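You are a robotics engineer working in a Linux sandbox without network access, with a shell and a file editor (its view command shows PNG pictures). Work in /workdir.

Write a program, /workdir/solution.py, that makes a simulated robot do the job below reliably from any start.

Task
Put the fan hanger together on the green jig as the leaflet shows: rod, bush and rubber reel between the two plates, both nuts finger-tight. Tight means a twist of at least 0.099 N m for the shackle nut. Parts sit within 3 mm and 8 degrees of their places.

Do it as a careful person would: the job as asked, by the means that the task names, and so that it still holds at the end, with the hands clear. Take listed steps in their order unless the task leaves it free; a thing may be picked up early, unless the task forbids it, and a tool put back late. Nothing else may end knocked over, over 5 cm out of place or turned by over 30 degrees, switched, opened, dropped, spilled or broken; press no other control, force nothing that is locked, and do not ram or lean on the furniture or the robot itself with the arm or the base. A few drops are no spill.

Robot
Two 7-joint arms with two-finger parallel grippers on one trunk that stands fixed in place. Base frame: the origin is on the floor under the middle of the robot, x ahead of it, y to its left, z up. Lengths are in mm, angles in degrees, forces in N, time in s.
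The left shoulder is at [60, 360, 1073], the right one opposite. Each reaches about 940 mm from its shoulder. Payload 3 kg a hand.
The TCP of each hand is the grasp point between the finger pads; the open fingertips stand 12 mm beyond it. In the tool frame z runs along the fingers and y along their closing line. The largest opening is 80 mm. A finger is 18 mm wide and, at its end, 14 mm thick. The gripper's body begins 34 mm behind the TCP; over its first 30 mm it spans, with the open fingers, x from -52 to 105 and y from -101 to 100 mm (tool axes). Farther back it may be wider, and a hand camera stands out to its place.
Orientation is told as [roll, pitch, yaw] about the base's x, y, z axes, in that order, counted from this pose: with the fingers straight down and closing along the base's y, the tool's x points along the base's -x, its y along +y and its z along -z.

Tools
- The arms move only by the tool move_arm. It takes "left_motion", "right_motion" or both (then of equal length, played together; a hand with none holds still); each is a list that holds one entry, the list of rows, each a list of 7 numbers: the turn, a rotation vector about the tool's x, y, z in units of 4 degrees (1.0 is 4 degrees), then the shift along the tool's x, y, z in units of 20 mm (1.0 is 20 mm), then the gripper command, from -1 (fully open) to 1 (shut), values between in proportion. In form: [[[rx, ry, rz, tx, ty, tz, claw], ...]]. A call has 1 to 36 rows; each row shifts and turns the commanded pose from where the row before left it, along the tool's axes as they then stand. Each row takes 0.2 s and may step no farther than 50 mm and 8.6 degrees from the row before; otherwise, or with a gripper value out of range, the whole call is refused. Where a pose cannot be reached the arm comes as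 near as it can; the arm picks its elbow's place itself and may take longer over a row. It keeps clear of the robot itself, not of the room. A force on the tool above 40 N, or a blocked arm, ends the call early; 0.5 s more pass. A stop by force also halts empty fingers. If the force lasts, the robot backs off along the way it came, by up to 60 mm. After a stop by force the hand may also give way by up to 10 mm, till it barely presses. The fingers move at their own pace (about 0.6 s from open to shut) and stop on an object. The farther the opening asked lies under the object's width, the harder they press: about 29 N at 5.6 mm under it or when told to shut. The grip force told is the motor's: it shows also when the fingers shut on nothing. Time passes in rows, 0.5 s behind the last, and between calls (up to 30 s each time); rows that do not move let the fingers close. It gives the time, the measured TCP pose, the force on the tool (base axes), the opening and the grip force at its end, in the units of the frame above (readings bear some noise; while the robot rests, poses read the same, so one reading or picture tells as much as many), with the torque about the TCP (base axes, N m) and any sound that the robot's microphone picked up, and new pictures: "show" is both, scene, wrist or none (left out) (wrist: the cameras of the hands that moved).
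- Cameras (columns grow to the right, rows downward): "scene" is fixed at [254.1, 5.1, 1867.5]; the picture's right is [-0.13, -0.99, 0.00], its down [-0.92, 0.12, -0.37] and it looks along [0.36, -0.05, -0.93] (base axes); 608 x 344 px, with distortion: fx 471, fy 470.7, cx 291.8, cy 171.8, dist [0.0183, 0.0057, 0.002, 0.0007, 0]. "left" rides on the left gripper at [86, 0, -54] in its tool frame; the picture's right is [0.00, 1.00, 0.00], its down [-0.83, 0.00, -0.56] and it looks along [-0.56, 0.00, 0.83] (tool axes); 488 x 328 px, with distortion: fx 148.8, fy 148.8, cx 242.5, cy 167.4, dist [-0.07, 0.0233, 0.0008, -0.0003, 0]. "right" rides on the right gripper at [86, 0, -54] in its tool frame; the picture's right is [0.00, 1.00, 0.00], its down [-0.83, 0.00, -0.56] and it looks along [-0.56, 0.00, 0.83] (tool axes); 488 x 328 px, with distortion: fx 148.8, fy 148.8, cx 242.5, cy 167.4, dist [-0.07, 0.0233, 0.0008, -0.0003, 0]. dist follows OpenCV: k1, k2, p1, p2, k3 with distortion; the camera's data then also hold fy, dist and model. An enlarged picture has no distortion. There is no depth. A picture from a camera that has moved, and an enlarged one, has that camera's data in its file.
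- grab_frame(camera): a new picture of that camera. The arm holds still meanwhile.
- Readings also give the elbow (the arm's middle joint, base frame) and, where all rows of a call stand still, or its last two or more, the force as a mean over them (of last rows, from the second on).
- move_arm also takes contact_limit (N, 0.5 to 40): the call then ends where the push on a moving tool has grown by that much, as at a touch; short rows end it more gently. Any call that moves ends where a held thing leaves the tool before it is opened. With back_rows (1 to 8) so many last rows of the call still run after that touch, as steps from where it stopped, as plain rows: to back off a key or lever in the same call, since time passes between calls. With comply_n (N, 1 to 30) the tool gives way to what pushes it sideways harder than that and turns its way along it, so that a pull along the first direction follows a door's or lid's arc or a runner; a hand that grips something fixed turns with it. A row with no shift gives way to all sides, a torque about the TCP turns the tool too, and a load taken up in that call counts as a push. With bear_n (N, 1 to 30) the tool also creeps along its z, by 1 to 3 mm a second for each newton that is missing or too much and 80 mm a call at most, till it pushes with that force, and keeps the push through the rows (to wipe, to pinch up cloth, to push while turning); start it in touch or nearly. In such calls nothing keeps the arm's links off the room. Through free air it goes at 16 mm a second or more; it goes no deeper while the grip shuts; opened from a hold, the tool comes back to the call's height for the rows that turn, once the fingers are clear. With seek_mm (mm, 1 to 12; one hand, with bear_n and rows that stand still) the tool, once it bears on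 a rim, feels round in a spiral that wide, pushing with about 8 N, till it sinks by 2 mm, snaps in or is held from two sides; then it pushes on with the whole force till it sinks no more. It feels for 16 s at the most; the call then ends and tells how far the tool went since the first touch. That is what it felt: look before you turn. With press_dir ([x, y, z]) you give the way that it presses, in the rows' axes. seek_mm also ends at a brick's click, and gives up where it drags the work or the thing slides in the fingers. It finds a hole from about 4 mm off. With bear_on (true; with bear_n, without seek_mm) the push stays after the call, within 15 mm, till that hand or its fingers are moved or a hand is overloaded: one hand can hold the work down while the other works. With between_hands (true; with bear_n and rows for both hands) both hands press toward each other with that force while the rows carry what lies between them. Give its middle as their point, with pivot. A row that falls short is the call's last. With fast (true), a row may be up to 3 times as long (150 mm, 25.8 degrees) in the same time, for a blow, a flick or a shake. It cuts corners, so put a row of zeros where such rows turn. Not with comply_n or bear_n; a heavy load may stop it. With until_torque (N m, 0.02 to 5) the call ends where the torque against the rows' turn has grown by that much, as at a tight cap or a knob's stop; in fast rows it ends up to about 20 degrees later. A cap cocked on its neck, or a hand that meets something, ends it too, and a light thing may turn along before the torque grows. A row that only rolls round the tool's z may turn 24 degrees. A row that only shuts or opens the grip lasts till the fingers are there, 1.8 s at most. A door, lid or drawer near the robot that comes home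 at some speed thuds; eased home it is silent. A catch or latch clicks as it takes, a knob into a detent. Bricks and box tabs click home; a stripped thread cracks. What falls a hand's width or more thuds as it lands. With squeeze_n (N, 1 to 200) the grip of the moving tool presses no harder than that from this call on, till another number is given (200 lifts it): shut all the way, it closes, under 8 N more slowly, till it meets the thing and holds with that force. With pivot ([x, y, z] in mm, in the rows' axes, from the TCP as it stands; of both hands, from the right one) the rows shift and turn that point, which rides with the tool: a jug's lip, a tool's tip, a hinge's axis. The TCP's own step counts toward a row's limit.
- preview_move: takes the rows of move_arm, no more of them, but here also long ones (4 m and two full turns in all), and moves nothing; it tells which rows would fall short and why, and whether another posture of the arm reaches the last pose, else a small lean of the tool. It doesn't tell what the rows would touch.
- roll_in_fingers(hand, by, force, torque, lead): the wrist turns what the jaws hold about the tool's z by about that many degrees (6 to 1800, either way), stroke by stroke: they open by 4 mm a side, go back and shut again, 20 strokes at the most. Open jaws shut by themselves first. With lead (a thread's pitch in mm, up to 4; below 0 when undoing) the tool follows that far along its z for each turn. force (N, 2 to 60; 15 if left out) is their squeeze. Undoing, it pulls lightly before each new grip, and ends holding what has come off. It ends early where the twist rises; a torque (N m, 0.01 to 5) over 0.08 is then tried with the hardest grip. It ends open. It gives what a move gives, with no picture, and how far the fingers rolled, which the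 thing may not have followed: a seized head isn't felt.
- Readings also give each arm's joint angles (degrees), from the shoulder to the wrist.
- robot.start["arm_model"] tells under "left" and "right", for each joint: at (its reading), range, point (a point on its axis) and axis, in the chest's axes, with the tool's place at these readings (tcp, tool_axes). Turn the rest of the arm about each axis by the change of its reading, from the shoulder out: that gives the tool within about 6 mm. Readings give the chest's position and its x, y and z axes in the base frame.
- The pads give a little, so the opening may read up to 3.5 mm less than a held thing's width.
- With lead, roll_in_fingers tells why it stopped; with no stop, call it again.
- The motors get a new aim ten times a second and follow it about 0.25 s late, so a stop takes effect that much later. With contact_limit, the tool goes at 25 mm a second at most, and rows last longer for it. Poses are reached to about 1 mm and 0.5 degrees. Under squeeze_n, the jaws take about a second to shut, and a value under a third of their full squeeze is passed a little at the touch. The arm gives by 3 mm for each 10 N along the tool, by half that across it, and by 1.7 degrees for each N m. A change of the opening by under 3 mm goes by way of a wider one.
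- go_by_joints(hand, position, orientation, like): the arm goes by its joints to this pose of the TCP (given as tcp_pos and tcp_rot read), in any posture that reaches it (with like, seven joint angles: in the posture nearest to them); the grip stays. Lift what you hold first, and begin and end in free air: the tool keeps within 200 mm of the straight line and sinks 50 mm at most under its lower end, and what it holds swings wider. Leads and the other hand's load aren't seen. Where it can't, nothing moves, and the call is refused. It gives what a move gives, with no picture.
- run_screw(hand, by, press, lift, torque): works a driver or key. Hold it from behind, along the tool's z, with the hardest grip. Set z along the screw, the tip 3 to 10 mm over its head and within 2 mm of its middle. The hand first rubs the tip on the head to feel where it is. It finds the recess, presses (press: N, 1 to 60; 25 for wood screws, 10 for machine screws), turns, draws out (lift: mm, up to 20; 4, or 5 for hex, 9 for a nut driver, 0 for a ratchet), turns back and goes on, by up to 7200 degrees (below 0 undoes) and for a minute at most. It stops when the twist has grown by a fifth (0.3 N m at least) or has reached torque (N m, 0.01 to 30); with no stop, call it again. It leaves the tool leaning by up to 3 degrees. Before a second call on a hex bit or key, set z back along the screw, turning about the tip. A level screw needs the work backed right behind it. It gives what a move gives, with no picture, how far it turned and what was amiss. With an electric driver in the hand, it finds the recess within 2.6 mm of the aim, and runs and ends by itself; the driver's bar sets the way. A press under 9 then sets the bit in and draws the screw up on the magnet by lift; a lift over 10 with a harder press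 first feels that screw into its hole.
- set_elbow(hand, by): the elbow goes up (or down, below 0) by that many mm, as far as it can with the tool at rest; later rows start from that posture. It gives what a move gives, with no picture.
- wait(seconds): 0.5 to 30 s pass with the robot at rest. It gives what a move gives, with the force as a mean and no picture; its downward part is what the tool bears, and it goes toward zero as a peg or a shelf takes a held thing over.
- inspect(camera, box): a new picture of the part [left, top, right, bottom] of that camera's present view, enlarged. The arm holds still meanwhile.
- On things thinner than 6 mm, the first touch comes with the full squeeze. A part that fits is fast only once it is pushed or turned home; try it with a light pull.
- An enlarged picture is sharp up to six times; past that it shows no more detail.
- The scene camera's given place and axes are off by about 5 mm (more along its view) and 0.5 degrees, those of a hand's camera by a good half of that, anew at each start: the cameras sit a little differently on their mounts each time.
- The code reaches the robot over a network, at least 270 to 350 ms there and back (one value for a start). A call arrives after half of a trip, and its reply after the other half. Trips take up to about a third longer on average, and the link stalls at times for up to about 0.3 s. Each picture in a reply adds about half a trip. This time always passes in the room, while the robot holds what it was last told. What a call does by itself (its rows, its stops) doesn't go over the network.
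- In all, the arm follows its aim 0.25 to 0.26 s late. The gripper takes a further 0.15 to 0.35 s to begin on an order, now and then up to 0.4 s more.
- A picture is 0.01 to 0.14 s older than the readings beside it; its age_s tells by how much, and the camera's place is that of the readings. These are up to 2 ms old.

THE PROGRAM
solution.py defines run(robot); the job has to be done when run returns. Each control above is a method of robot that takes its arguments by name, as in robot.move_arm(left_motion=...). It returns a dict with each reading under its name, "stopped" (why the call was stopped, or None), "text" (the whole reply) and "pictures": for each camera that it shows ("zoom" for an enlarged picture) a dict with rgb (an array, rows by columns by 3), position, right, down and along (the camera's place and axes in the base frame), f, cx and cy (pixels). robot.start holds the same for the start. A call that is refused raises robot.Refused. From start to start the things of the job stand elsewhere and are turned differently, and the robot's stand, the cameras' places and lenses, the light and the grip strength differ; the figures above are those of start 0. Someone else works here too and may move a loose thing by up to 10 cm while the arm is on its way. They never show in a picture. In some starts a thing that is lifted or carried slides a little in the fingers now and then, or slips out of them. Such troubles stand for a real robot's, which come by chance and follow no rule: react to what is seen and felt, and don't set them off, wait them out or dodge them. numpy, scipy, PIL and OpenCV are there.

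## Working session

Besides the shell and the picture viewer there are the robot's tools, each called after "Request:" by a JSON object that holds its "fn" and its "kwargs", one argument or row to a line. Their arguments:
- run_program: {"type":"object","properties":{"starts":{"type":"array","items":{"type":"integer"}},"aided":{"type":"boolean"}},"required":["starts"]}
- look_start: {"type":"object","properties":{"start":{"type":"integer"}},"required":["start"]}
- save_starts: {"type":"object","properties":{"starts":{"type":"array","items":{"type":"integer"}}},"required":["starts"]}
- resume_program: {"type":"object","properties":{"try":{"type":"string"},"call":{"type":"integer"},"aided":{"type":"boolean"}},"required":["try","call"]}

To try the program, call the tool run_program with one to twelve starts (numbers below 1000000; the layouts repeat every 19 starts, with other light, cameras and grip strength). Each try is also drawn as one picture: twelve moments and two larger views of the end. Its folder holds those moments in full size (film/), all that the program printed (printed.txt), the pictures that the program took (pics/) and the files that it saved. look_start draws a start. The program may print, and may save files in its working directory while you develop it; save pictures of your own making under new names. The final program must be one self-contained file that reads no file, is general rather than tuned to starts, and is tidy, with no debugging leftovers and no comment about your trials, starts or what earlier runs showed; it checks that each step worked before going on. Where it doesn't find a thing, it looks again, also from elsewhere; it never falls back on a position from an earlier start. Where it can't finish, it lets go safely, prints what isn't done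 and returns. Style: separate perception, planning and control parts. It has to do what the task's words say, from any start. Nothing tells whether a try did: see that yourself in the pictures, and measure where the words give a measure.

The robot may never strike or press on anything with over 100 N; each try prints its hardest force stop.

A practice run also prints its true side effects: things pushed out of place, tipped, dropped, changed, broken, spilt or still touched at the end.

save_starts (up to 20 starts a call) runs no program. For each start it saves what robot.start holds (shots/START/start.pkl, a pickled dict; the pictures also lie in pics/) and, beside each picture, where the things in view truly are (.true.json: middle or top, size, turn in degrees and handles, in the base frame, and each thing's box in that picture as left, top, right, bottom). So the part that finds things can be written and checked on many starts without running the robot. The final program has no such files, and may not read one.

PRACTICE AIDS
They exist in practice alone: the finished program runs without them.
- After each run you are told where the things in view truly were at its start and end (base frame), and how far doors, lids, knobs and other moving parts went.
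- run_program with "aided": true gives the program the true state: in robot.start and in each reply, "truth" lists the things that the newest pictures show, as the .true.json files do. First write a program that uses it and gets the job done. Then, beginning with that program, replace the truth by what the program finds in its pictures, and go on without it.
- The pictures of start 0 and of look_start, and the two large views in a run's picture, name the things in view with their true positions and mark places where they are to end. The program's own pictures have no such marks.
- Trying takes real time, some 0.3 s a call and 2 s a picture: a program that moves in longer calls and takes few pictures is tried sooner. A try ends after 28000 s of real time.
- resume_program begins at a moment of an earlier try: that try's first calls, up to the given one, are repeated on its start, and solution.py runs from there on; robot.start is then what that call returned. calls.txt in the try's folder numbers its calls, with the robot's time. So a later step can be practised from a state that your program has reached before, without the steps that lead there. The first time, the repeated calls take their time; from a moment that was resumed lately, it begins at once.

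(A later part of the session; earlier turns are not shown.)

```bash
cd /workdir && cat mk.sh dbg.py drop.py cfg.py t34.py t32.py lib.py; ls
```

```text
cat src/*.py $1 > solution.py; python3 -c "exec(open('solution.py').read())"


# ---------------- development wrapper (not part of the final program)
import pickle,time,traceback,functools
np.set_printoptions(precision=2,suppress=True,linewidth=200)
def S(p): return f"{p.p}{Rotation.from_matrix(p.R).as_euler('xyz',degrees=True).round(1)}".replace('  ',' ')
def ST(p): return f"{p.p.round(1)} yaw {tool_yaw(p):.0f} lean {np.degrees(np.arcsin(p.R[2,0])):.0f}"
class DBG: log=None; pics=[]; calls=0; t=0; truth=None; depth=0; fitter=None; notes=[]; t0=time.time()
def L(*a):
    a=[" ".join(" ".join(map(str,a)).split(" ")).replace("[ ","[")]; a=[__import__("re").sub(r"(?<=\S) +"," ",a[0])]
    if DBG.log is None: DBG.log=open('log.txt','w')
    print(f'[{DBG.calls} {DBG.t:.0f}s p{len(DBG.pics)-1}]',*a,file=DBG.log,flush=True)
def TR(name,near=None):
    t=DBG.truth; t=(t['things'] if isinstance(t,dict) else t) or []
    t=[x for x in t if x['name'].endswith(name)]
    if near is not None and t: t=[min(t,key=lambda x:np.linalg.norm(x['centre']-near))]; return f"truth-est {(t[0]['centre']-near).round(1)} yaw {t[0]['yaw']} tilt {t[0]['tilt']}"
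    return [(x['centre'],x['yaw'],x['tilt']) for x in t] or ''
class Spy:
    def __init__(s,r): s._r=r; s.start=r.start; s.Refused=r.Refused
    def __getattr__(s,n):
        f=getattr(s._r,n)
        def g(**k):
            try: o=f(**k)
            except Exception as e: L('REFUSED',n,e); raise
            DBG.calls+=1; DBG.t=o.get('time_s',DBG.t)
            if n in('inspect','grab_frame'):
                a=DBG.fitter.arms[k['camera']]; z=dict(list(o['pictures'].values())[0]); DBG.truth=o.get('truth')
                z['rgb']=cv2.imencode('.jpg',np.asarray(z['rgb'],np.uint8),[cv2.IMWRITE_JPEG_QUALITY,98,cv2.IMWRITE_JPEG_SAMPLING_FACTOR,cv2.IMWRITE_JPEG_SAMPLING_FACTOR_444])[1]
                DBG.pics.append(dict(z,tag=n,hand=a.side,tcp=(a.tool.p,a.tool.R),opening=float(a.read('opening')),corr=(a.correction.p,a.correction.R),truth=DBG.truth,marks=[],state={s:(j.p,j.R) for s,j in DBG.fitter.scene.jig.items()},fitted={s.name:(j.p,j.R) for s,j in DBG.fitter.scene.fitted.items()}))
            if n=='move_arm':
                h='left' if 'left_motion' in k else 'right'
                if (o['stopped'] and 'as much as was asked' not in o['stopped']) or 'until_torque' in k: L('    mv',len(k[h+'_motion'][0]),o[h+'_tcp_pos'],o[h+'_tcp_rot'],'F',o[h+'_force'],o[h+'_ft_torque'],'o',o[h+'_opening'],(o['stopped'] or '').split('; the comm')[0].replace('the force on the tool changed by as much as was asked','TOUCH'))
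                ex=[l for l in o['text'].split('\n') if l and not l.startswith(('left','right','chest','time_s','stopped','hardest','stops so'))]
                if ex: L('    TEXT',ex); DBG.notes.append(f'{DBG.calls}:{ex[0][:60]}')
            return o
        return g
def mark(kind,*poses):
    for p in poses:
        if p is not None: DBG.pics[-1]['marks'].append((kind.name,p.p,p.R))
def hook(owner,name,before=None,after=None):
    f=owner[name] if isinstance(owner,dict) else getattr(owner,name)
    @functools.wraps(f)
    def g(*a,**k):
        if before: before(*a,**k)
        t=time.process_time(); r=f(*a,**k); DBG.dt=time.process_time()-t
        if after: after(r,*a,**k)
        return r
    owner.__setitem__(name,g) if isinstance(owner,dict) else setattr(owner,name,g)
G=globals()
def _loc(r,views,part,*a):
    mark(part.kind,part.pose,r)
    L('  locate',part.kind.name,*( (S(r),'moved',r.p-part.pose.p,match(views[-1],part.kind.shape,r),TR(part.kind.name,Part(part.kind,r).middle)) if r else ('NONE',S(part.pose),TR(part.kind.name))))
hook(G,'locate',after=_loc)
def _held(r,view,kind,tool,held,*a):
    mark(kind,tool@held,r and tool@r)
    if not r: return L('  held NONE',TR(kind.name,Part(kind,tool@held).middle))
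    A=turn(Z,tool_yaw(tool)).T@tool.R
    L('  held',kind.name,'d',A@(r(kind.mouth)-held(kind.mouth)),A@turn_vector(r.R@held.R.T),match(view,kind.shape,tool@r),TR(kind.name,Part(kind,tool@r).middle))
hook(G,'locate_held',after=_held)
hook(G,'calibrate',after=lambda r,views,*a:L('calibrate',S(r[0]),S(r[1]),[match(v,JIG,r[1])[0].round(2).item() for v in views]))
hook(Scene,'add_parts',after=lambda r,s,*a:L(f'parts {DBG.dt:.0f}s',*[f'\n      {p.kind.name} {S(p.pose)}' for p in s.loose]))
def _sf(r,s,side,view,step,pose,fr,blockers=()):
    J=s.jig[side]; mark(step.kind,J@pose,r and J@r)
    L('  fitted',step.name,*((S(r),'d',r.p-pose.p,match(view,step.kind.shape,J@r,blockers=[*blockers,*s.bodies(side,step)]),TR(step.kind.name,Part(step.kind,J@r).middle)) if r else ('NONE',TR(step.kind.name))))
hook(Scene,'see_fitted',after=_sf)
hook(Scene,'refit_jig',after=lambda r,s,side,*a:L('  jig',S(s.jig[side])))
hook(Planner,'transfer',after=lambda r,s,part,*a:L(f' plan {DBG.dt:.1f}s',part.kind.name,*((r.side,'direct' if r.direct else f'relay {r.targets[0].p}',f'cost {r.cost:.0f}',ST(r.tool),'' if r.grip in part.kind.grips else (r.grip.hold,r.grip.swing,r.grip.slide)) if r else ('NONE',))))
hook(Planner,'strokes',after=lambda r,*a:L(' strokes',r))
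hook(Fitter,'hover',after=lambda r,s,*a:L(' hover',ST(s.arm.tool),'o',s.arm.read('opening')))
hook(Arm,'feel',after=lambda r,s,t,*a:L('    feel',ST(s.tool),'err',(s.tool.p-t.p).round(1),'F',s.read('force'),'TOUCH' if r else ''))
def _g0(s,o): DBG.p=s.tool.p
hook(Arm,'set_jaws',before=_g0,after=lambda r,s,o:L('    grip',o,s.read('opening'),s.read('finger_force'),'jump',s.tool.p-DBG.p,'F',s.read('force')))
hook(Arm,'expect',before=lambda s,p:np.linalg.norm(s.tool.p-p.p)+angle_between(s.tool.R[:,1],p.R[:,1])>4 and L('  SHORT',s.side,ST(s.tool),'want',ST(p),spare_reach(s.side,p),wrist_roll(s.side,p),s.read('joint angles')))
Fitter.TRIES=6
hook(Arm,'let_go',before=lambda s:L('  let go, mouth',s.load.pose(s.kind.mouth)))
hook(Fitter,'fit_part',before=lambda s:L('STEP',s.scene.next_step.name))
hook(Fitter,'tighten',before=lambda s,step,*a:L('TIGHTEN',step.name))
hook(Fitter,'survey',before=lambda s:L('SURVEY'))
hook(Fitter,'look_for',before=lambda s,k,p,*a:L('LOOK FOR',k.name,*[x.round() for x in p]))
hook(G,'changed_spots',after=lambda r,*a:L('  changes',*[x[:2].round() for x in r]))
def _rec(r,views,kind,spot,*a):
    mark(kind,r and r.pose); DBG.pics[-1]['rec']=(views[0].idx,kind.name,spot)
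    L(f'  recognize {DBG.dt:.0f}s',kind.name,spot.round(),*((S(r.pose),f'tilt {r.tilt:.0f}',[match(v,*r.body,blockers=a[1])[0].round(2).item() for v in views],TR(kind.name,r.middle)) if r else ('NONE',TR(kind.name))))
hook(G,'recognize',after=_rec)
hook(Arm,'view',after=lambda r,*a:setattr(r,'idx',len(DBG.pics)-1))
hook(Fitter,'__init__',after=lambda r,s,*a:setattr(DBG,'fitter',s))
Setback.__init__=lambda s,m:(Exception.__init__(s,m),L('SETBACK',m))[0]
_run=run
def run(robot):
    try: _run(Spy(robot))
    except Exception: L(traceback.format_exc()); print('CRASH',traceback.format_exc()[-400:])
    L('END',time.time()-DBG.t0,time.process_time())
    if DBG.notes: print(DBG.notes[:6])
    pickle.dump(DBG.pics,open('out.pkl','wb'))

# ---------------- practice only: lets parts fall on the way
class DROP: done=set(); rng=None; armed=False
_hover=Fitter.hover; _follow=Arm.follow
def hover(s,t):
    st=s.scene.next_step
    DROP.rng=DROP.rng or np.random.default_rng(int(abs(s.robot.start['pictures']['scene']['position'][0])*100)+SEED)
    DROP.armed=st.name not in DROP.done and DROP.rng.random()<CHANCE.get(st.kind.name,0); DROP.done.add(st.name)
    return _hover(s,t)
def follow(s,poses,**k):
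    if not DROP.armed: return _follow(s,poses,**k)
    DROP.armed=False; n=min(int(DROP.rng.uniform(0,1.25)*len(poses)),len(poses)); L('DROP',s.kind.name,n,len(poses))
    poses=poses+[poses[-1]]*4
    if n>26: _follow(s,poses[:n-8]); poses=poses[n-8:]; n=8
    ch=[s.tool,*poses[:n+4]]
    rows=[[*turn_vector(d.R)/4,*d.p/20,1. if i<n else 1-(min(s.grip.width+5,80))/40] for i,d in enumerate(a.inverse()@b for a,b in itertools.pairwise(ch))]
    s.readings=s.robot.move_arm(**{s.side+'_motion':[np.array(rows).tolist()]})
    s.play([Pose()]); raise RuntimeError('no drop')
Fitter.hover=hover; Arm.follow=follow
SEED=1; CHANCE=dict(bolt=.2,plate=.55,bush=.5,reel=.3,rod=.15,nut=.5)
from lib import *
ims=[];lab=[]
for a in sys.argv[1:]:
    run,i=a.split('='); o=load(run); z=o[int(i)]; kind=KN[z['rec'][1]]
    J=Pose(*z['state'][z['hand']]); A=[Part(next(s for s in STEPS if s.name==m).kind,J@Pose(*p)) for m,p in z['fitted'].items()]
    B=[(JIG,J)]+[a.body for a in A]; vs=[mkview(o[z['rec'][0]]),mkview(z)]
    r=recognize(vs,kind,z['rec'][2],A,B,.6)
    print(a,r and (r.middle,r.tilt,[match(v,*r.body,blockers=B) for v in vs]),[(x['centre'],x['tilt']) for x in things(z) if x['name'].endswith(kind.name)])
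    for v in vs:
        c=np.int32(v.project(r.middle))*2; c=np.clip(c,[130,100],2*v.size-[130,100]); ims.append(draw(v,[r.body],B,k=2,gamma=.8)[c[1]-100:c[1]+100,c[0]-130:c[0]+130])
cv2.imwrite('v/a.png',np.hstack(ims))
from lib import *
# scores of best hypotheses, true or false, over all recorded recognitions
import dataclasses
kind=KN[sys.argv[1]]; object.__setattr__(kind,'likeness',0.3); T=[];F=[];M=[]
for run in sorted(glob.glob('runs/019_*')+glob.glob('runs/02*_*')):
    run=os.path.basename(run)
    if f'recognize' not in (log:=open(f'runs/{run}/log.txt').read()) or f's {kind.name} [' not in log: continue
    o=load(run); n=0
    for i,z in enumerate(o):
        if z.get('rec',[0,0])[1]!=kind.name or n>=int(sys.argv[2]): continue
        n+=1; J=Pose(*z['state'][z['hand']]); A=[Part(next(s for s in STEPS if s.name==m).kind,J@Pose(*p)) for m,p in z['fitted'].items()]
        B=[(JIG,J)]+[a.body for a in A]; vs=[mkview(o[z['rec'][0]]),mkview(z)]
        r=recognize(vs,kind,z['rec'][2],A,B); tr=[x for x in things(z) if x['name'].endswith(kind.name) and not any(np.linalg.norm(a.middle-x['centre'])<4 for a in A)]
        s=max(np.mean([match(v,*e.body,blockers=B) for v in vs]) for e in r.ends_up()) if r else 0
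        ok=r and any(np.linalg.norm(x['centre']-r.middle)<4.5 for x in tr)
        (T if ok else F).append(f"{s:.2f}{'' if not r or r.upright else 'L'}")
        if not ok and any(flat_distance(x['centre'],z['rec'][2])<20 for x in tr): M.append((run,i,round(float(s),2)))
print(kind.name,'true',*sorted(T),'false',*sorted(F)[::-1][:8],'missed',M)
import pickle,glob,time,os,sys
for f in sorted(glob.glob('/workdir/src/*.py')): exec(compile(open(f).read(),f,'exec'))
from mont import mont
np.set_printoptions(precision=2,suppress=True,linewidth=170)
def S(p): return f"{p.p} {Rotation.from_matrix(p.R).as_euler('xyz',degrees=True)}"
def ST(p): return f"yaw {tool_yaw(p):.0f} lean {np.degrees(np.arcsin(p.R[2,0])):.0f}"
JJ=pickle.load(open('/workdir/jigs.pkl','rb')); KN={k.name:k for k in KINDS}
def mkview(z,corr=None):
    if z['rgb'].ndim<3: z['rgb']=cv2.imdecode(z['rgb'],1)
    P=Pose(*z['tcp']); v=View(z,corr or Pose(*z.get('corr',())),hand_bodies(P,z['opening'])); v.z=z; v.tool=P; return v
def draw(view,items,blockers=(),k=1,gamma=1):
    im=cv2.resize((255*(view.rgb[...,::-1]/255)**gamma).astype(np.uint8),None,fx=k,fy=k,interpolation=cv2.INTER_CUBIC)
    for shape,pose,*c in items:
        for u in ((view.outline(shape,pose,blockers)[1]+.5)*k-.5).round().astype(int): im[u[1],u[0]]=c[0] if c else (255,255,0)
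    return im
def things(z):
    t=z['truth']; return (t['things'] if isinstance(t,dict) else t) or []
def load(run): return pickle.load(open(glob.glob(f'/workdir/runs/{run}/out.pkl')[-1],'rb'))
def survey_views(o):
    """wide and enlarged views of the first survey, with final corrections"""
    corr={z['hand']:Pose(*z['corr']) for z in o}; jig={h:Pose(*j) for h,j in o[26]['state'].items()}
    for h,k in (('left',10),('right',23)):
        if not corr[h].p.any(): corr[h]=calibrate([mkview(z) for z in o[k:k+3]],jig[h],[8,8,2])[0]
    wide={h:[mkview(z,corr[h]) for z in o[k:k+10:2]] for h,k in (('left',0),('right',13))}
    close=[mkview(z,corr[h]) for h,k in (('left',1),('right',14)) for z in o[k:k+10:2]]
    return wide,close,jig
def real_scene(run):
    o=load(run); wide,close,jig=survey_views(o); f=f'/workdir/runs/{run}/surf.npy'
    if not os.path.exists(f): np.save(f,np.vstack([surface_points(w) for w in wide.values()]))
    sc=Scene(); sc.jig=jig; sc.set_surface(np.load(f)); ov=Overlay(close,jig['left'](58*X)-40*X,(230,520))
    sc.add_parts(ov,'right'); return sc,ov
R1.txt
R2.txt
cal13.pkl
cfg.py
chg.pkl
chg2.pkl
dbg.py
drop.py
e1.py
e10.py
e2.py
e3.py
e4.py
e5.py
e6.py
e7.py
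e8.py
e9.py
ed.py
ev.sh
exp_arm.py
exp_base.py
jigs.pkl
layouts.pkl
lg.sh
lib.py
lp.sh
mk.sh
mont.py
old
p1.txt
p2.txt
pics
plan_before.txt
runs
shots
show.py
shw.py
solution.py
src
start0
t1.py
t10.py
t11.py
t12.py
t13.py
t14.py
t15.py
t16.py
t17.py
t18.py
t19.py
t2.py
t20.py
t21.py
t22.py
t23.py
t24.py
t25.py
t26.py
t27.py
t28.py
t29.py
t3.py
t30.py
t31.py
t32.py
t33.py
t34.py
t4.py
t5.py
t6.py
t7.py
t8.py
t9.py
v
```

```bash
cd /workdir && cat ev.sh lg.sh shw.py; for s in 122 126 128 129 130; do echo == $s; grep -E "SETBACK|DROP|STEP" runs/021_start$s/log.txt | cut -c1-130; done
```

```text
# ev.sh run pattern nth before after [width] : log lines around an event, without routine lines
grep -v "^ \|feel.*\] $\| jig \| grip [1-9]\| mv [0-9]* .* $\|recognize.*NONE" runs/$1/log.txt | sed -E 's/  */ /g; s/^\[[0-9]+ [0-9]+s //; s/stopped in row/r/; s/ \((left|right) hand\)//; s/\.0?([], ])/\1/g; s/truth-est/d/' > /tmp/ev.txt
n=$(grep -n "$2" /tmp/ev.txt | sed -n "$3p" | cut -d: -f1); a=$((n-$4)); [ $a -lt 1 ] && a=1; sed -n "$a,$((n+$5))p" /tmp/ev.txt | cut -c1-${6:-150}
# lg.sh run from to
awk -v a=$2 -v b=$3 '/^\[/{n=substr($1,2)+0} n>=a&&n<=b' runs/$1/log.txt | sed 's/  */ /g; s/the force on the tool changed by as much as was asked/TOUCH/; s/stopped in row/r/; s/ (left hand)//; s/ (right hand)//; s/\.0\([],]\)/\1/g' | cut -c1-${4:-190}
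from lib import *
ims=[];lab=[]
for a in sys.argv[2:]:
    s,idx=a.split('='); o=load(f'{sys.argv[1]}_start{s}')
    for i in map(int,idx.split(',')):
        v=mkview(o[i]); ims.append(cv2.resize(draw(v,[(KN[n].shape,Pose(p,R),(0,0,255) if j==0 else (255,255,0)) for j,(n,p,R) in list(enumerate(o[i]['marks']))[-1:]],gamma=.8),(366,246),interpolation=cv2.INTER_AREA)); lab.append(f'{s}:{i}')
for im,l in zip(ims,lab): cv2.putText(im,l,(2,14),0,.5,(0,255,255))
c=min(4,len(ims)); ims+=[ims[0]*0]*(-len(ims)%c)
cv2.imwrite('v/a.png',np.vstack([np.hstack(ims[i:i+c]) for i in range(0,len(ims),c)]))
== 122
[44 96s p25] STEP outer bolt
[64 167s p31] STEP inner bolt
[83 203s p37] STEP lower plate
[92 220s p39] DROP plate 11 11
[95 228s p39] SETBACK the plate is not in the fingers
[104 238s p45] STEP lower plate
[111 276s p48] STEP bush
[130 317s p54] STEP reel
[141 354s p56] DROP reel 3 14
[144 360s p56] SETBACK the reel is not in the fingers
[153 370s p62] STEP reel
[219 510s p79] SETBACK the reel does not go into its place
[227 526s p80] STEP reel
[247 573s p86] STEP rod
[267 620s p92] STEP upper plate
[277 646s p94] DROP plate 2 31
[280 651s p94] SETBACK the plate is not in the fingers
[290 662s p101] STEP upper plate
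[301 710s p103] SETBACK the fingers met something beside the plate
[311 722s p110] STEP upper plate
[322 771s p112] SETBACK the fingers met something beside the plate
[332 782s p119] STEP upper plate
[343 832s p121] SETBACK the fingers met something beside the plate
[353 845s p128] STEP upper plate
[364 885s p130] SETBACK the fingers met something beside the plate
[374 898s p137] STEP upper plate
[387 940s p139] SETBACK the plate is not in the fingers
== 126
[44 95s p25] STEP outer bolt
[63 160s p31] STEP inner bolt
[72 177s p33] DROP bolt 7 9
[75 184s p33] SETBACK the bolt is not in the fingers
[84 194s p39] STEP inner bolt
[91 226s p42] STEP lower plate
[101 251s p44] DROP plate 11 11
[104 259s p44] SETBACK the plate is not in the fingers
[161 649s p82] STEP lower plate
[227 786s p99] SETBACK the lower plate does not go into its place
[235 802s p100] STEP lower plate
[300 916s p117] SETBACK the lower plate does not go into its place
[308 934s p118] STEP lower plate
[373 1048s p135] SETBACK the lower plate does not go into its place
[381 1065s p136] STEP lower plate
[391 1083s p138] SETBACK the plate is not in the fingers
[404 1122s p147] STEP lower plate
[420 1155s p151] SETBACK the plate is not in the fingers
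== 128
[44 94s p25] STEP outer bolt
[64 166s p31] STEP inner bolt
[73 182s p33] DROP bolt 1 10
[76 187s p33] SETBACK the bolt is not in the fingers
[87 198s p41] STEP inner bolt
[106 251s p47] STEP lower plate
[115 267s p49] DROP plate 7 10
[118 273s p49] SETBACK the plate is not in the fingers
[162 629s p81] SETBACK the outer bolt is not seen in its place
[178 670s p91] SETBACK the inner bolt is not seen in its place
[191 682s p101] STEP outer bolt
[247 876s p113] STEP inner bolt
[258 909s p115] SETBACK the left arm fell short
[266 931s p116] STEP inner bolt
[275 946s p118] SETBACK the fingers met something beside the plate
[286 958s p126] STEP inner bolt
[306 1025s p131] SETBACK the bolt is not where it was seen
[317 1044s p138] STEP inner bolt
[367 1177s p150] STEP lower plate
[372 1186s p152] SETBACK the plate is not where it was seen
[386 1206s p162] STEP lower plate
[406 1308s p168] STEP bush
[425 1357s p174] STEP reel
[461 1449s p183] STEP rod
[480 1484s p189] STEP upper plate
[499 1518s p195] STEP outer nut
[508 1536s p197] DROP nut 4 7
[511 1542s p197] SETBACK the nut is not in the fingers
[524 1552s p207] STEP outer nut
[603 1731s p222] STEP inner nut
[612 1751s p224] DROP nut 8 8
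[615 1758s p224] SETBACK the nut is not in the fingers
[628 1769s p234] STEP inner nut
== 129
[44 94s p25] STEP outer bolt
[63 158s p31] STEP inner bolt
[73 184s p33] DROP bolt 6 6
[76 191s p33] SETBACK the bolt is not in the fingers
[87 202s p41] STEP inner bolt
[124 310s p50] STEP lower plate
[143 345s p56] STEP bush
[153 372s p58] DROP bush 14 17
[156 379s p58] SETBACK the bush is not in the fingers
[170 397s p68] STEP bush
[172 445s p69] SETBACK the bush is not where it was seen
[186 459s p80] STEP bush
[188 507s p81] SETBACK the bush is not where it was seen
[202 520s p92] STEP bush
[209 588s p95] STEP reel
[219 614s p97] DROP reel 19 19
[222 623s p97] SETBACK the reel is not in the fingers
[235 641s p106] STEP reel
[242 740s p109] STEP rod
[261 774s p115] STEP upper plate
[270 790s p117] DROP plate 4 10
[273 796s p117] SETBACK the plate is not in the fingers
[283 807s p124] STEP upper plate
[326 914s p135] STEP outer nut
[335 931s p137] DROP nut 10 10
[338 938s p137] SETBACK the nut is not in the fingers
[350 954s p145] STEP outer nut
[429 1120s p160] STEP inner nut
[438 1138s p162] DROP nut 2 10
[441 1143s p162] SETBACK the nut is not in the fingers
[452 1154s p170] STEP inner nut
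== 130
[44 100s p25] STEP outer bolt
[64 174s p31] STEP inner bolt
[129 268s p48] SETBACK the inner bolt does not go into its place
[137 286s p49] STEP inner bolt
[156 319s p55] STEP lower plate
[175 357s p61] STEP bush
[194 401s p67] STEP reel
[222 460s p75] STEP rod
[242 506s p81] STEP upper plate
[261 540s p87] STEP outer nut
[345 700s p104] STEP inner nut
[354 719s p106] DROP nut 10 11
[357 726s p106] SETBACK the nut is not in the fingers
[365 738s p111] STEP inner nut
```

```bash
cd /workdir && sh lg.sh 021_start122 153 247 170 | grep -v "feel" | head -70; echo; sh lg.sh 021_start122 280 390 170 | grep -v "feel.*\] $" | head -70
```

```text
[153 370s p62] recognize 28s reel [885. -119. 810.] [881.78 -113.38 800.16][0.2 0.2 10.1] tilt 0 [0.82, 0.78] truth-est [0.2 -1.6 -0.7] yaw -80.0 tilt 180
[153 370s p62] STEP reel
[153 370s p62] plan 2.6s reel right direct cost 90 [879.5 -111.8 818.9] yaw -215 lean 45 
[154 409s p62] SHORT right [860.7 -106.2 878.6] yaw -215 lean 45 want [865.7 -102.2 878.8] yaw -215 lean 45 28.045353836090385 73.65276713143533 [18.7 60.6 6.9 60.5 -61.9
[156 411s p63] locate reel [882.38 -114.51 800.16][-0. 0.3 -28.9] moved [0.6 -1.14 -0. ] [0.78] truth-est [-0.4 -0.5 -0.7] yaw -80.0 tilt 180
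[156 411s p63] plan 1.9s reel right direct cost 91 [879.9 -113.2 821.9] yaw -209 lean 45 
[159 418s p64] locate reel [882.52 -114.55 800.15][0. -0.1 -28.9] moved [0.14 -0.04 -0.01] [0.75] truth-est [-0.5 -0.5 -0.6] yaw -80.0 tilt 180
[162 424s p64] grip 0.0 38.7 41.7 jump [0. -0.3 -0.3] F [-0.1 -0.2 -0.3]
[164 429s p64] hover [786.8 101. 888.6] yaw -195 lean 45 o 38.7
[165 429s p65] held reel d [-0.09 -0.29 -0.37] [0.1 -0.72 0. ] [0.77] truth-est [-0.1 -0.5 0.1] yaw -66.0 tilt 180
[166 429s p66] jig [790.72 48.27 800. ][-0. 0. -89.8]
[166 429s p66] fitted bush NONE [([791, 99, 826], -138, 0)]
[170 437s p67] held reel d [-0.56 -0.2 0.07] [0. 1.1 -0.01] [0.78] truth-est [-0.1 -0.2 -0.4] yaw -66.0 tilt 179
[174 443s p68] held reel d [-0.48 -0.43 0.01] [0.08 1.19 0. ] [0.76] truth-est [-0.2 -0.1 0.3] yaw -66.0 tilt 179
[178 448s p69] held reel d [-0.54 -0.36 0.29] [0.05 1.09 -0. ] [0.77] truth-est [-0.8 -0.4 -0.4] yaw -66.0 tilt 179
[182 454s p70] held reel d [-0.07 -0.19 0.12] [-0.02 -0.83 0. ] [0.76] truth-est [-0.2 -0.2 0.2] yaw -66.0 tilt 179
[186 460s p71] held reel d [-0.94 -0.34 -0.06] [0. 1.54 -0.02] [0.77] truth-est [-0.4 -0.2 0.4] yaw -66.0 tilt 179
[190 466s p72] held reel d [-0.44 -0.34 0.34] [0.05 1.25 -0.01] [0.76] truth-est [-0.8 0.3 -0. ] yaw -66.0 tilt 178
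[194 471s p73] held reel d [-0.95 -0.21 -0. ] [-0.08 1.36 -0.01] [0.77] truth-est [-0.7 0.4 0.3] yaw -66.0 tilt 179
[198 477s p74] held reel d [-0.31 -0.28 0.13] [-0.09 1.45 -0.01] [0.76] truth-est [-0.2 0.4 0.3] yaw -66.0 tilt 179
[202 483s p75] held reel d [-0.82 -0.5 0.17] [0.08 1.8 -0.01] [0.77] truth-est [-1.1 -0.2 -0.5] yaw -66.0 tilt 179
[206 489s p76] held reel d [-0.46 -0.14 0.49] [0.01 1.12 -0.02] [0.76] truth-est [-0.9 -0.3 -0.1] yaw -66.0 tilt 178
[210 495s p77] held reel d [-0.81 -0.48 0.12] [0.08 1.87 -0.01] [0.77] truth-est [-0.3 -0.4 -0.6] yaw -66.0 tilt 179
[214 501s p78] held reel d [-0.42 -0.15 0.2 ] [-0.18 1.34 -0.01] [0.76] truth-est [-0.9 0.1 0.2] yaw -66.0 tilt 178
[218 507s p79] held reel d [-0.08 -0.24 -0.24] [0.12 -0.71 0. ] [0.75] truth-est [-0.5 -0.5 0.4] yaw -66.0 tilt 178
[219 510s p79] SETBACK the reel does not go into its place
[221 514s p79] SHORT right [690.8 99.9 886.8] yaw -200 lean 46 want [688.7 96.9 888. ] yaw -200 lean 46 91.67426716092791 68.81197700600148 [38.1 47.7 5.1 81.1 -67. 47.3 
[221 514s p79] hover [690.8 99.9 886.8] yaw -200 lean 46 o 38.7
[222 514s p80] held reel d [-0.03 -0.29 -0.13] [0.03 -0.38 0. ] [0.73] truth-est [-0.1 -0.1 -0.4] yaw -71.0 tilt 179
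[224 522s p80] let go, mouth [691.15 96.18 800.03]
[225 523s p80] grip 52.0 51.8 0.1 jump [0. 0. -0.1] F [0. 0.6 -0.2]
[227 526s p80] STEP reel
[227 526s p80] plan 0.5s reel left direct cost 7 [692. 96. 814.] yaw -50 lean 0 
[230 540s p81] locate reel [691.24 96.48 800. ][0. -0. 126.] moved [-0.76 0.48 -0. ] [0.7] truth-est [-0.2 -0.5 -0.5] yaw -71.0 tilt 180
[230 540s p81] plan 0.2s reel left direct cost 2 [691.2 96.5 814. ] yaw -54 lean 0 
[233 546s p82] locate reel [690.71 96.55 800. ][0. 0. 126.] moved [-0.53 0.07 -0. ] [0.71] truth-est [0.3 -0.6 -0.5] yaw -71.0 tilt 180
[236 552s p82] grip 0.0 39.2 42.2 jump [0. 0. 0.1] F [0.5 0.2 0.1]
[238 557s p82] hover [791.8 100.7 879.7] yaw -90 lean 0 o 39.2
[239 557s p83] held reel d [0.11 0.16 -0.18] [0.25 -0.02 -0. ] [0.73] truth-est [0.1 0. 1. ] yaw -107.0 tilt 180
[240 557s p84] jig [789.88 48.36 800. ][-0. -0. -90.2]
[240 557s p84] fitted bush [-52.64 0.62 15.73][0.1 -0. 180. ] d [-0.49 -0.1 -0. ] [0.69] truth-est [-0.7 0. -0.2] yaw -136.0 tilt 0
[244 567s p85] held reel d [0.15 0.39 -0.03] [0.24 -0. 0. ] [0.7] truth-est [-0.7 0.1 0.1] yaw -107.0 tilt 180
[244 567s p85] let go, mouth [790.67 99.87 815.37]
[245 571s p85] grip 52.0 52.3 0.0 jump [0. 0. 0.] F [-0.4 -0.1 -0.5]
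[247 573s p86] fitted reel [-51.39 0.59 15.22][-0. 0. -180.] d [1.26 -0.04 -0.48] [0.76] truth-est [-0.7 0.3 0.3] yaw -107.0 tilt 180
[247 573s p86] STEP rod
[247 573s p86] plan 0.2s rod right direct cost 21 [657.7 -162.4 829.6] yaw -259 lean 10 

[280 651s p94] grip 29.6 30.0 0.0 jump [0. 0. 0.] F [-0.4 0. -0.6]
[280 651s p94] SETBACK the plate is not in the fingers
[281 652s p94] LOOK FOR plate [688. 269. 825.] [668. 311. 817.] [790. 74. 837.]
[283 656s p95] changes [675. 270.] [585. 168.] [557. 82.]
[290 662s p101] recognize 27s plate [675. 270. 810.] [675.8 298.44 815.01][-3.1 -0.2 77.4] tilt 3 [0.95, 0.9] truth-est [-1.7 -0.5 0.5] yaw -103.0 tilt 0
[290 662s p101] STEP upper plate
[290 662s p101] plan 1.2s plate left direct cost 29 [675.7 298.5 824.5] yaw -103 lean 0 
[292 696s p102] locate plate [674.7 297.92 815.01][-3.1 -0.2 77.2] moved [-1.1 -0.52 0. ] [0.89] truth-est [-0.6 0.1 0.5] yaw -103.0 tilt 0
[292 696s p102] plan 0.7s plate left direct cost 26 [674.6 297.9 824.5] yaw -103 lean 0 
[295 701s p103] locate plate [674.51 298. 815.07][0.4 0.2 77.2] moved [-0.19 0.08 0.06] [0.87] truth-est [-0.5 -0. 0.4] yaw -103.0 tilt 0
[297 705s p103] feel [675.1 298.1 829.7] yaw -103 lean -1 err [0.1 0.1 5.1] F [-0.7 -0.1 1. ] TOUCH
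[299 707s p103] feel [676. 297.8 829.7] yaw -103 lean -1 err [0.3 0. 5.2] F [0.2 -0.2 1.1] TOUCH
[301 710s p103] feel [674.5 298.2 829.9] yaw -103 lean -1 err [0.3 0.1 5.3] F [0.2 1. 1.4] TOUCH
[301 710s p103] SETBACK the fingers met something beside the plate
[302 712s p103] LOOK FOR plate [675. 298. 825.] [675. 298. 817.] [790. 74. 837.]
[304 717s p104] changes [675. 270.] [585. 171.] [556. 64.]
[311 722s p110] recognize 28s plate [675. 270. 810.] [675.7 297.8 815.82][-3.1 0.1 77.4] tilt 3 [0.95, 0.91] truth-est [-0.6 0.2 -0.3] yaw -103.0 tilt 0
[311 722s p110] STEP upper plate
[311 722s p110] plan 1.2s plate left direct cost 30 [675.6 297.8 825.3] yaw 77 lean 0 
[313 756s p111] locate plate [674.72 297.67 815.82][ 3.1 -0.1 -102.8] moved [-0.98 -0.13 0. ] [0.91] truth-est [0.4 0.3 -0.3] yaw -103.0 tilt 0
[313 756s p111] plan 0.9s plate left direct cost 27 [674.6 297.7 825.3] yaw 77 lean 0 
[316 762s p112] locate plate [674.82 297.97 814.92][ 0. 0.2 -102.8] moved [0.1 0.3 -0.9] [0.89] truth-est [0.2 0. 0.6] yaw -103.0 tilt 0
[318 766s p112] feel [674.3 298. 829.8] yaw 77 lean -0 err [-0.9 0.2 5.4] F [-1.6 -0.6 0.2] TOUCH
[320 768s p112] feel [674.6 298. 829.8] yaw 77 lean -0 err [0.2 -0. 5.3] F [-0.2 -0.9 0.5] TOUCH
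[322 771s p112] feel [676.5 297.1 829.8] yaw 77 lean -0 err [0.5 -0.6 5.4] F [0.2 -0.4 0.9] TOUCH
[322 771s p112] SETBACK the fingers met something beside the plate
[323 773s p112] LOOK FOR plate [676. 297. 825.] [675. 298. 816.] [790. 74. 837.]
[325 776s p113] changes [675. 269.] [586. 168.] [586. 250.]
[332 782s p119] recognize 28s plate [675. 269. 810.] [676.81 297.72 815.11][ 3.5 0.2 -102.7] tilt 4 [0.95, 0.91] truth-est [-1.7 -0.7 0.4] yaw -103.0 tilt 0
[332 782s p119] STEP upper plate
[332 782s p119] plan 1.2s plate left direct cost 39 [675.9 295.9 826. ] yaw -103 lean 30 
[334 817s p120] locate plate [675.55 298. 815.11][-3.5 -0.2 77.1] moved [-1.26 0.28 0. ] [0.9] truth-est [-0.5 -1. 0.4] yaw -103.0 tilt 0
[334 817s p120] plan 0.9s plate left direct cost 36 [674.6 296.2 826. ] yaw -103 lean 30 
[337 823s p121] locate plate [675.41 298.01 815.29][-0.9 -0.2 77.1] moved [-0.14 0.01 0.18] [0.92] truth-est [-0.4 -1. 0.2] yaw -103.0 tilt 0
[339 827s p121] feel [674.2 296.3 832.4] yaw -103 lean 30 err [-0.7 0.2 6.2] F [-0.2 0.3 0.1] TOUCH
[341 829s p121] feel [676.3 295.8 832.8] yaw -103 lean 30 err [0.6 -0.1 6.5] F [-0.2 -1. 1.4] TOUCH
[343 832s p121] feel [674.4 295.9 832.6] yaw -103 lean 30 err [0.2 -0.3 6.4] F [1. -1.1 0.4] TOUCH
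[343 832s p121] SETBACK the fingers met something beside the plate
[344 834s p121] LOOK FOR plate [675. 297. 825.] [675. 298. 817.] [790. 74. 837.]
[346 840s p122] changes [675. 270.] [585. 167.] [584. 52.]
[353 845s p128] recognize 20s plate [675. 270. 810.] [677.09 297.44 815.55][-3.1 -0. 77.4] tilt 3 [0.96, 0.91] truth-est [-1. -0.5 -0. ] yaw -103.0 tilt 0
[353 845s p128] STEP upper plate
[353 845s p128] plan 0.7s plate left direct cost 40 [677. 299.5 826.7] yaw 77 lean 30 
[355 871s p129] locate plate [676.37 297. 815.55][ 3.1 0. -102.7] moved [-0.71 -0.44 -0. ] [0.94] truth-est [-0.3 -0. -0. ] yaw -103.0 tilt 0
[355 871s p129] plan 0.5s plate left direct cost 37 [676.3 299.1 826.7] yaw 77 lean 30 
[358 877s p130] locate plate [676.27 296.81 815.5 ][ 1.7 -0.1 -102.7] moved [-0.1 -0.19 -0.05] [0.91] truth-est [-0.2 0.2 -0. ] yaw -103.0 tilt 0
[360 880s p130] feel [676.5 299. 833.2] yaw 77 lean 30 err [0. 0.2 6.6] F [-0.1 0.5 0.8] TOUCH
[362 883s p130] feel [675.8 299.2 833.3] yaw 77 lean 30 err [0.1 0.2 6.7] F [0.1 0.3 0. ] TOUCH
[364 885s p130] feel [677.2 298.8 833.1] yaw 77 lean 30 err [-0.1 0.1 6.4] F [-1. -0.5 1. ] TOUCH
[364 885s p130] SETBACK the fingers met something beside the plate
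[365 887s p130] LOOK FOR plate [678. 299. 825.] [676. 297. 817.] [790. 74. 837.]
[367 892s p131] changes [674. 270.] [556. 96.] [585. 181.]
[374 898s p137] recognize 19s plate [674. 270. 810.] [677.71 297.65 814.22][-3.3 -0.3 76.9] tilt 3 [0.95, 0.9] truth-est [-1.6 -0.7 1.3] yaw -103.0 tilt 0
[374 898s p137] STEP upper plate
[374 898s p137] plan 0.8s plate left direct cost 65 [678. 296. 827.5] yaw 77 lean -22 
[376 923s p138] locate plate [676.48 297.63 814.22][ 3.3 0.3 -102.5] moved [-1.22 -0.02 0. ] [0.93] truth-est [-0.4 -0.6 1.3] yaw -103.0 tilt 0
[376 923s p138] plan 0.7s plate left direct cost 62 [676.7 296. 827.5] yaw 78 lean -22 
[379 929s p139] locate plate [676.34 297.11 815.24][ 0.8 0. -102.5] moved [-0.14 -0.52 1.02] [0.87] truth-est [-0.3 -0.1 0.3] yaw -103.0 tilt 0
[381 932s p139] feel [677.3 295.2 837.2] yaw 78 lean -22 err [0.1 -0.2 8.7] F [0.1 0. 1.3] TOUCH
[383 934s p139] feel [676.8 295.5 837.1] yaw 77 lean -22 err [0.4 -0.1 8.4] F [0.3 0.4 1.5] TOUCH
[385 937s p139] feel [678.3 296.1 830.8] yaw 77 lean -22 err [0.4 0.9 2.5] F [0. -0.3 -0.4] TOUCH
[386 939s p139] let go, mouth [677.97 297.83 819.2 ]
[387 940s p139] grip 29.6 29.9 0.0 jump [-0.1 -0.1 -1.2] F [0.1 -0.4 1.1]
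[387 940s p139] SETBACK the plate is not in the fingers
[389 947s p139] END 1893.4451060295105 292.870185708
```

```bash
cd /workdir && python3 shw.py 021 122=93,102,103,112 && python3 - <<'E'
import cv2
im=cv2.imread('/workdir/v/a.png'); cv2.imwrite('/workdir/v/a.png',im)
E
```

```text
(no output)
```

View /workdir/v/a.png

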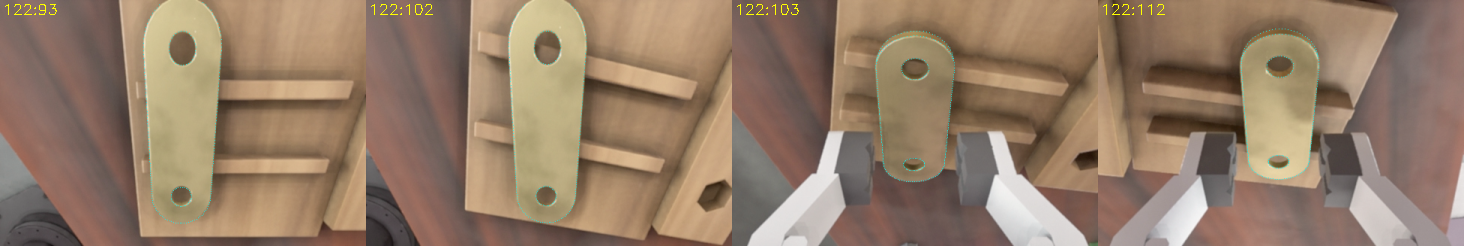

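```bash
cd /workdir && sh lg.sh 021_start130 70 100 170 | head -40; cat t27.py; cat R1.txt; head -12 plan_before.txt
```

```text
[70 186s p33] feel [774.6 394.3 854. ] yaw -28 lean -0 err [-0.5 -0.2 0.1] F [0.5 0.2 -0.2] 
[71 188s p33] feel [775.3 395.5 836.9] yaw -28 lean -0 err [0.2 1. 0.1] F [-0.3 -0.1 0.3] 
[72 190s p33] grip 0.0 7.2 44.0 jump [0. 0.2 -0.1] F [0.1 -0.3 0.1]
[74 196s p33] hover [741.7 48. 902.7] yaw -45 lean -0 o 7.2
[75 196s p34] held bolt d [-0.09 0.65 -0.35] [0. 0.63 -0.06] [0.83] truth-est [-0.6 -0.1 0.5] yaw -90.0 tilt 0
[76 196s p35] jig [740.61 48.69 800. ][0. 0. -90.1]
[77 202s p35] feel [739.3 48.9 853.5] yaw -45 lean -1 err [-0.4 0.2 -0.4] F [0.2 0. -0.9] 
[78 203s p35] feel [739.7 48.6 851.8] yaw -45 lean -1 err [0. -0.1 0.9] F [0.2 1.7 1.3] 
[79 204s p35] feel [739.5 48.6 851.8] yaw -45 lean -1 err [-0.2 -0.1 12. ] F [-0.9 0. 1.7] TOUCH
[80 204s p36] held NONE truth-est [0.1 -0.2 -6.9] yaw -90.0 tilt 0
[81 207s p36] feel [739.6 48.5 851.8] yaw -45 lean -1 err [0.1 -0.1 0.9] F [-0.3 0.2 1.8] 
[82 208s p36] feel [739.6 48.5 851.8] yaw -45 lean -1 err [-0.5 0.2 0.9] F [-0.8 0.6 3.6] 
[83 209s p36] feel [739.5 48.6 851.8] yaw -45 lean -1 err [-0.6 0.3 12. ] F [-0.7 -0.1 0.4] TOUCH
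[84 209s p37] held NONE truth-est [0.1 -0.2 -6.9] yaw -90.0 tilt 0
[85 212s p37] feel [739.6 48.5 851.8] yaw -45 lean -1 err [0.1 -0.1 0.9] F [-0.5 0.3 1.8] 
[86 213s p37] feel [739.6 48.5 851.8] yaw -45 lean -1 err [0.3 -0.6 0.9] F [-1. 0.2 4. ] 
[87 214s p37] feel [739.3 48.7 851.8] yaw -45 lean -1 err [0. -0.4 12. ] F [-0.9 0. 1.2] TOUCH
[88 214s p38] held NONE truth-est [0.3 -0.2 -6.9] yaw -90.0 tilt 0
[89 217s p38] feel [739.5 48.6 851.8] yaw -45 lean -1 err [0.2 -0.1 0.9] F [-0.6 0.1 1.7] 
[90 218s p38] feel [739.9 48.8 851.8] yaw -45 lean -1 err [-0.2 -0.3 0.9] F [-2. 0. 4.6] 
[91 219s p38] feel [740.2 48.6 851.6] yaw -45 lean -1 err [0.1 -0.5 11.8] F [-0.1 -0.1 1. ] TOUCH
[92 219s p39] held NONE truth-est [0.5 -0.2 -6.7] yaw -90.0 tilt 1
[93 222s p39] feel [740.2 48.4 851.6] yaw -45 lean -1 err [0. -0.2 0.7] F [-0.3 1.2 1.9] 
[94 223s p39] feel [740. 48.3 851.6] yaw -45 lean -1 err [0.7 -0.1 0.7] F [-0.3 0.5 4. ] 
[95 225s p39] feel [739.4 48.3 851.6] yaw -45 lean -1 err [0.1 -0.1 11.8] F [1.1 0.5 2.1] TOUCH
[96 225s p40] held NONE truth-est [0.2 0.1 -6.7] yaw -90.0 tilt 0
[97 227s p40] feel [739.7 48.3 851.6] yaw -45 lean -1 err [0.3 0. 0.7] F [0. 0.5 2.3] 
[98 228s p40] feel [740.2 48.5 851.6] yaw -45 lean -1 err [-0.3 -0.2 0.7] F [-1.8 0. 3.4] 
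[99 230s p40] feel [740.1 48.5 851.6] yaw -45 lean -1 err [-0.4 -0.2 11.8] F [-0.3 -0.7 0.4] TOUCH
[100 230s p41] held NONE truth-est [-0.5 -0.1 -6.7] yaw -90.0 tilt 0
from lib import *
# planner on the real scenes, all steps
for run in sys.argv[1:]:
    sc,ov=real_scene(run); pl=Planner(sc); J=sc.jig['left']; out=[]; t=time.time()
    hands={h:Pose([390,480*SIGN[h],1100],DOWN) for h in SIGN}
    for st in STEPS:
        part=next(p for p in sc.loose if p.kind is st.kind); r=pl.transfer(part,st,hands,SIGN)
        out.append(f"{r.side[0]}{'' if r.direct else 'R'}{'M' if getattr(r,'grip',0) and r.grip not in st.kind.grips else ''}{r.cost:.0f}/{np.degrees(np.arcsin(r.tool.R[2,0])):.0f}")
        sc.loose.remove(part); sc.fitted[st]=Pose(st.place)
    print(run,*out,f'{time.time()-t:.0f}s',[(s.kind.name,round(float(ov.rate(s)),2)) for s in getattr(sc,'stands',[])],flush=True)
017_start0 017_start2 017_start7 017_start9 017_start14 018_start1 018_start3 018_start4
017_start0 l4/0 l5/0 l27/0 l20/0 l50/38 l7/0 l12/0 l12/0 l12/0 7s []
017_start2 l6/0 l7/0 l23/0 r17/0 r7/0 l7/0 l22/0 l14/0 l18/0 7s []
017_start7 lR81/-20 l4/0 l27/0 r17/0 r31/-23 l8/0 l13/0 l13/0 l12/0 12s []
017_start9 r6/0 l7/0 l23/0 r16/0 r5/0 l8/0 l20/0 l13/0 l20/0 9s []
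017_start14 l6/0 l6/0 l26/0 l29/-10 rR42/0 l29/0 l13/0 l13/0 l12/0 15s []
018_start1 l6/0 l6/0 l27/0 r17/0 r32/30 l8/0 l13/0 l13/0 l12/0 8s []
018_start3 l4/0 l7/0 l23/0 r37/-20 r7/0 l14/0 l22/0 l12/0 l12/0 10s []
018_start4 r14/-10 l27/-23 r41/-20 r31/-10 r19/-10 r11/0 l34/-23 r20/-10 r17/0 12s []
018_start5 l21/-20 l14/-10 l25/0 l36/-10 rR43/0 r27/10 l23/0 l13/0 l21/-10 11s []
018_start6 l4/0 l4/0 l29/0 r17/0 r32/30 l8/0 l13/0 l16/0 l13/0 11s []
018_start8 l7/0 l30/30 l25/0 r46/-23 r37/-23 r27/10 l24/0 l13/0 l16/0 10s []
018_start10 l7/0 r7/0 l23/0 r24/0 r25/10 r16/0 l23/0 l13/0 l19/0 5s []
```

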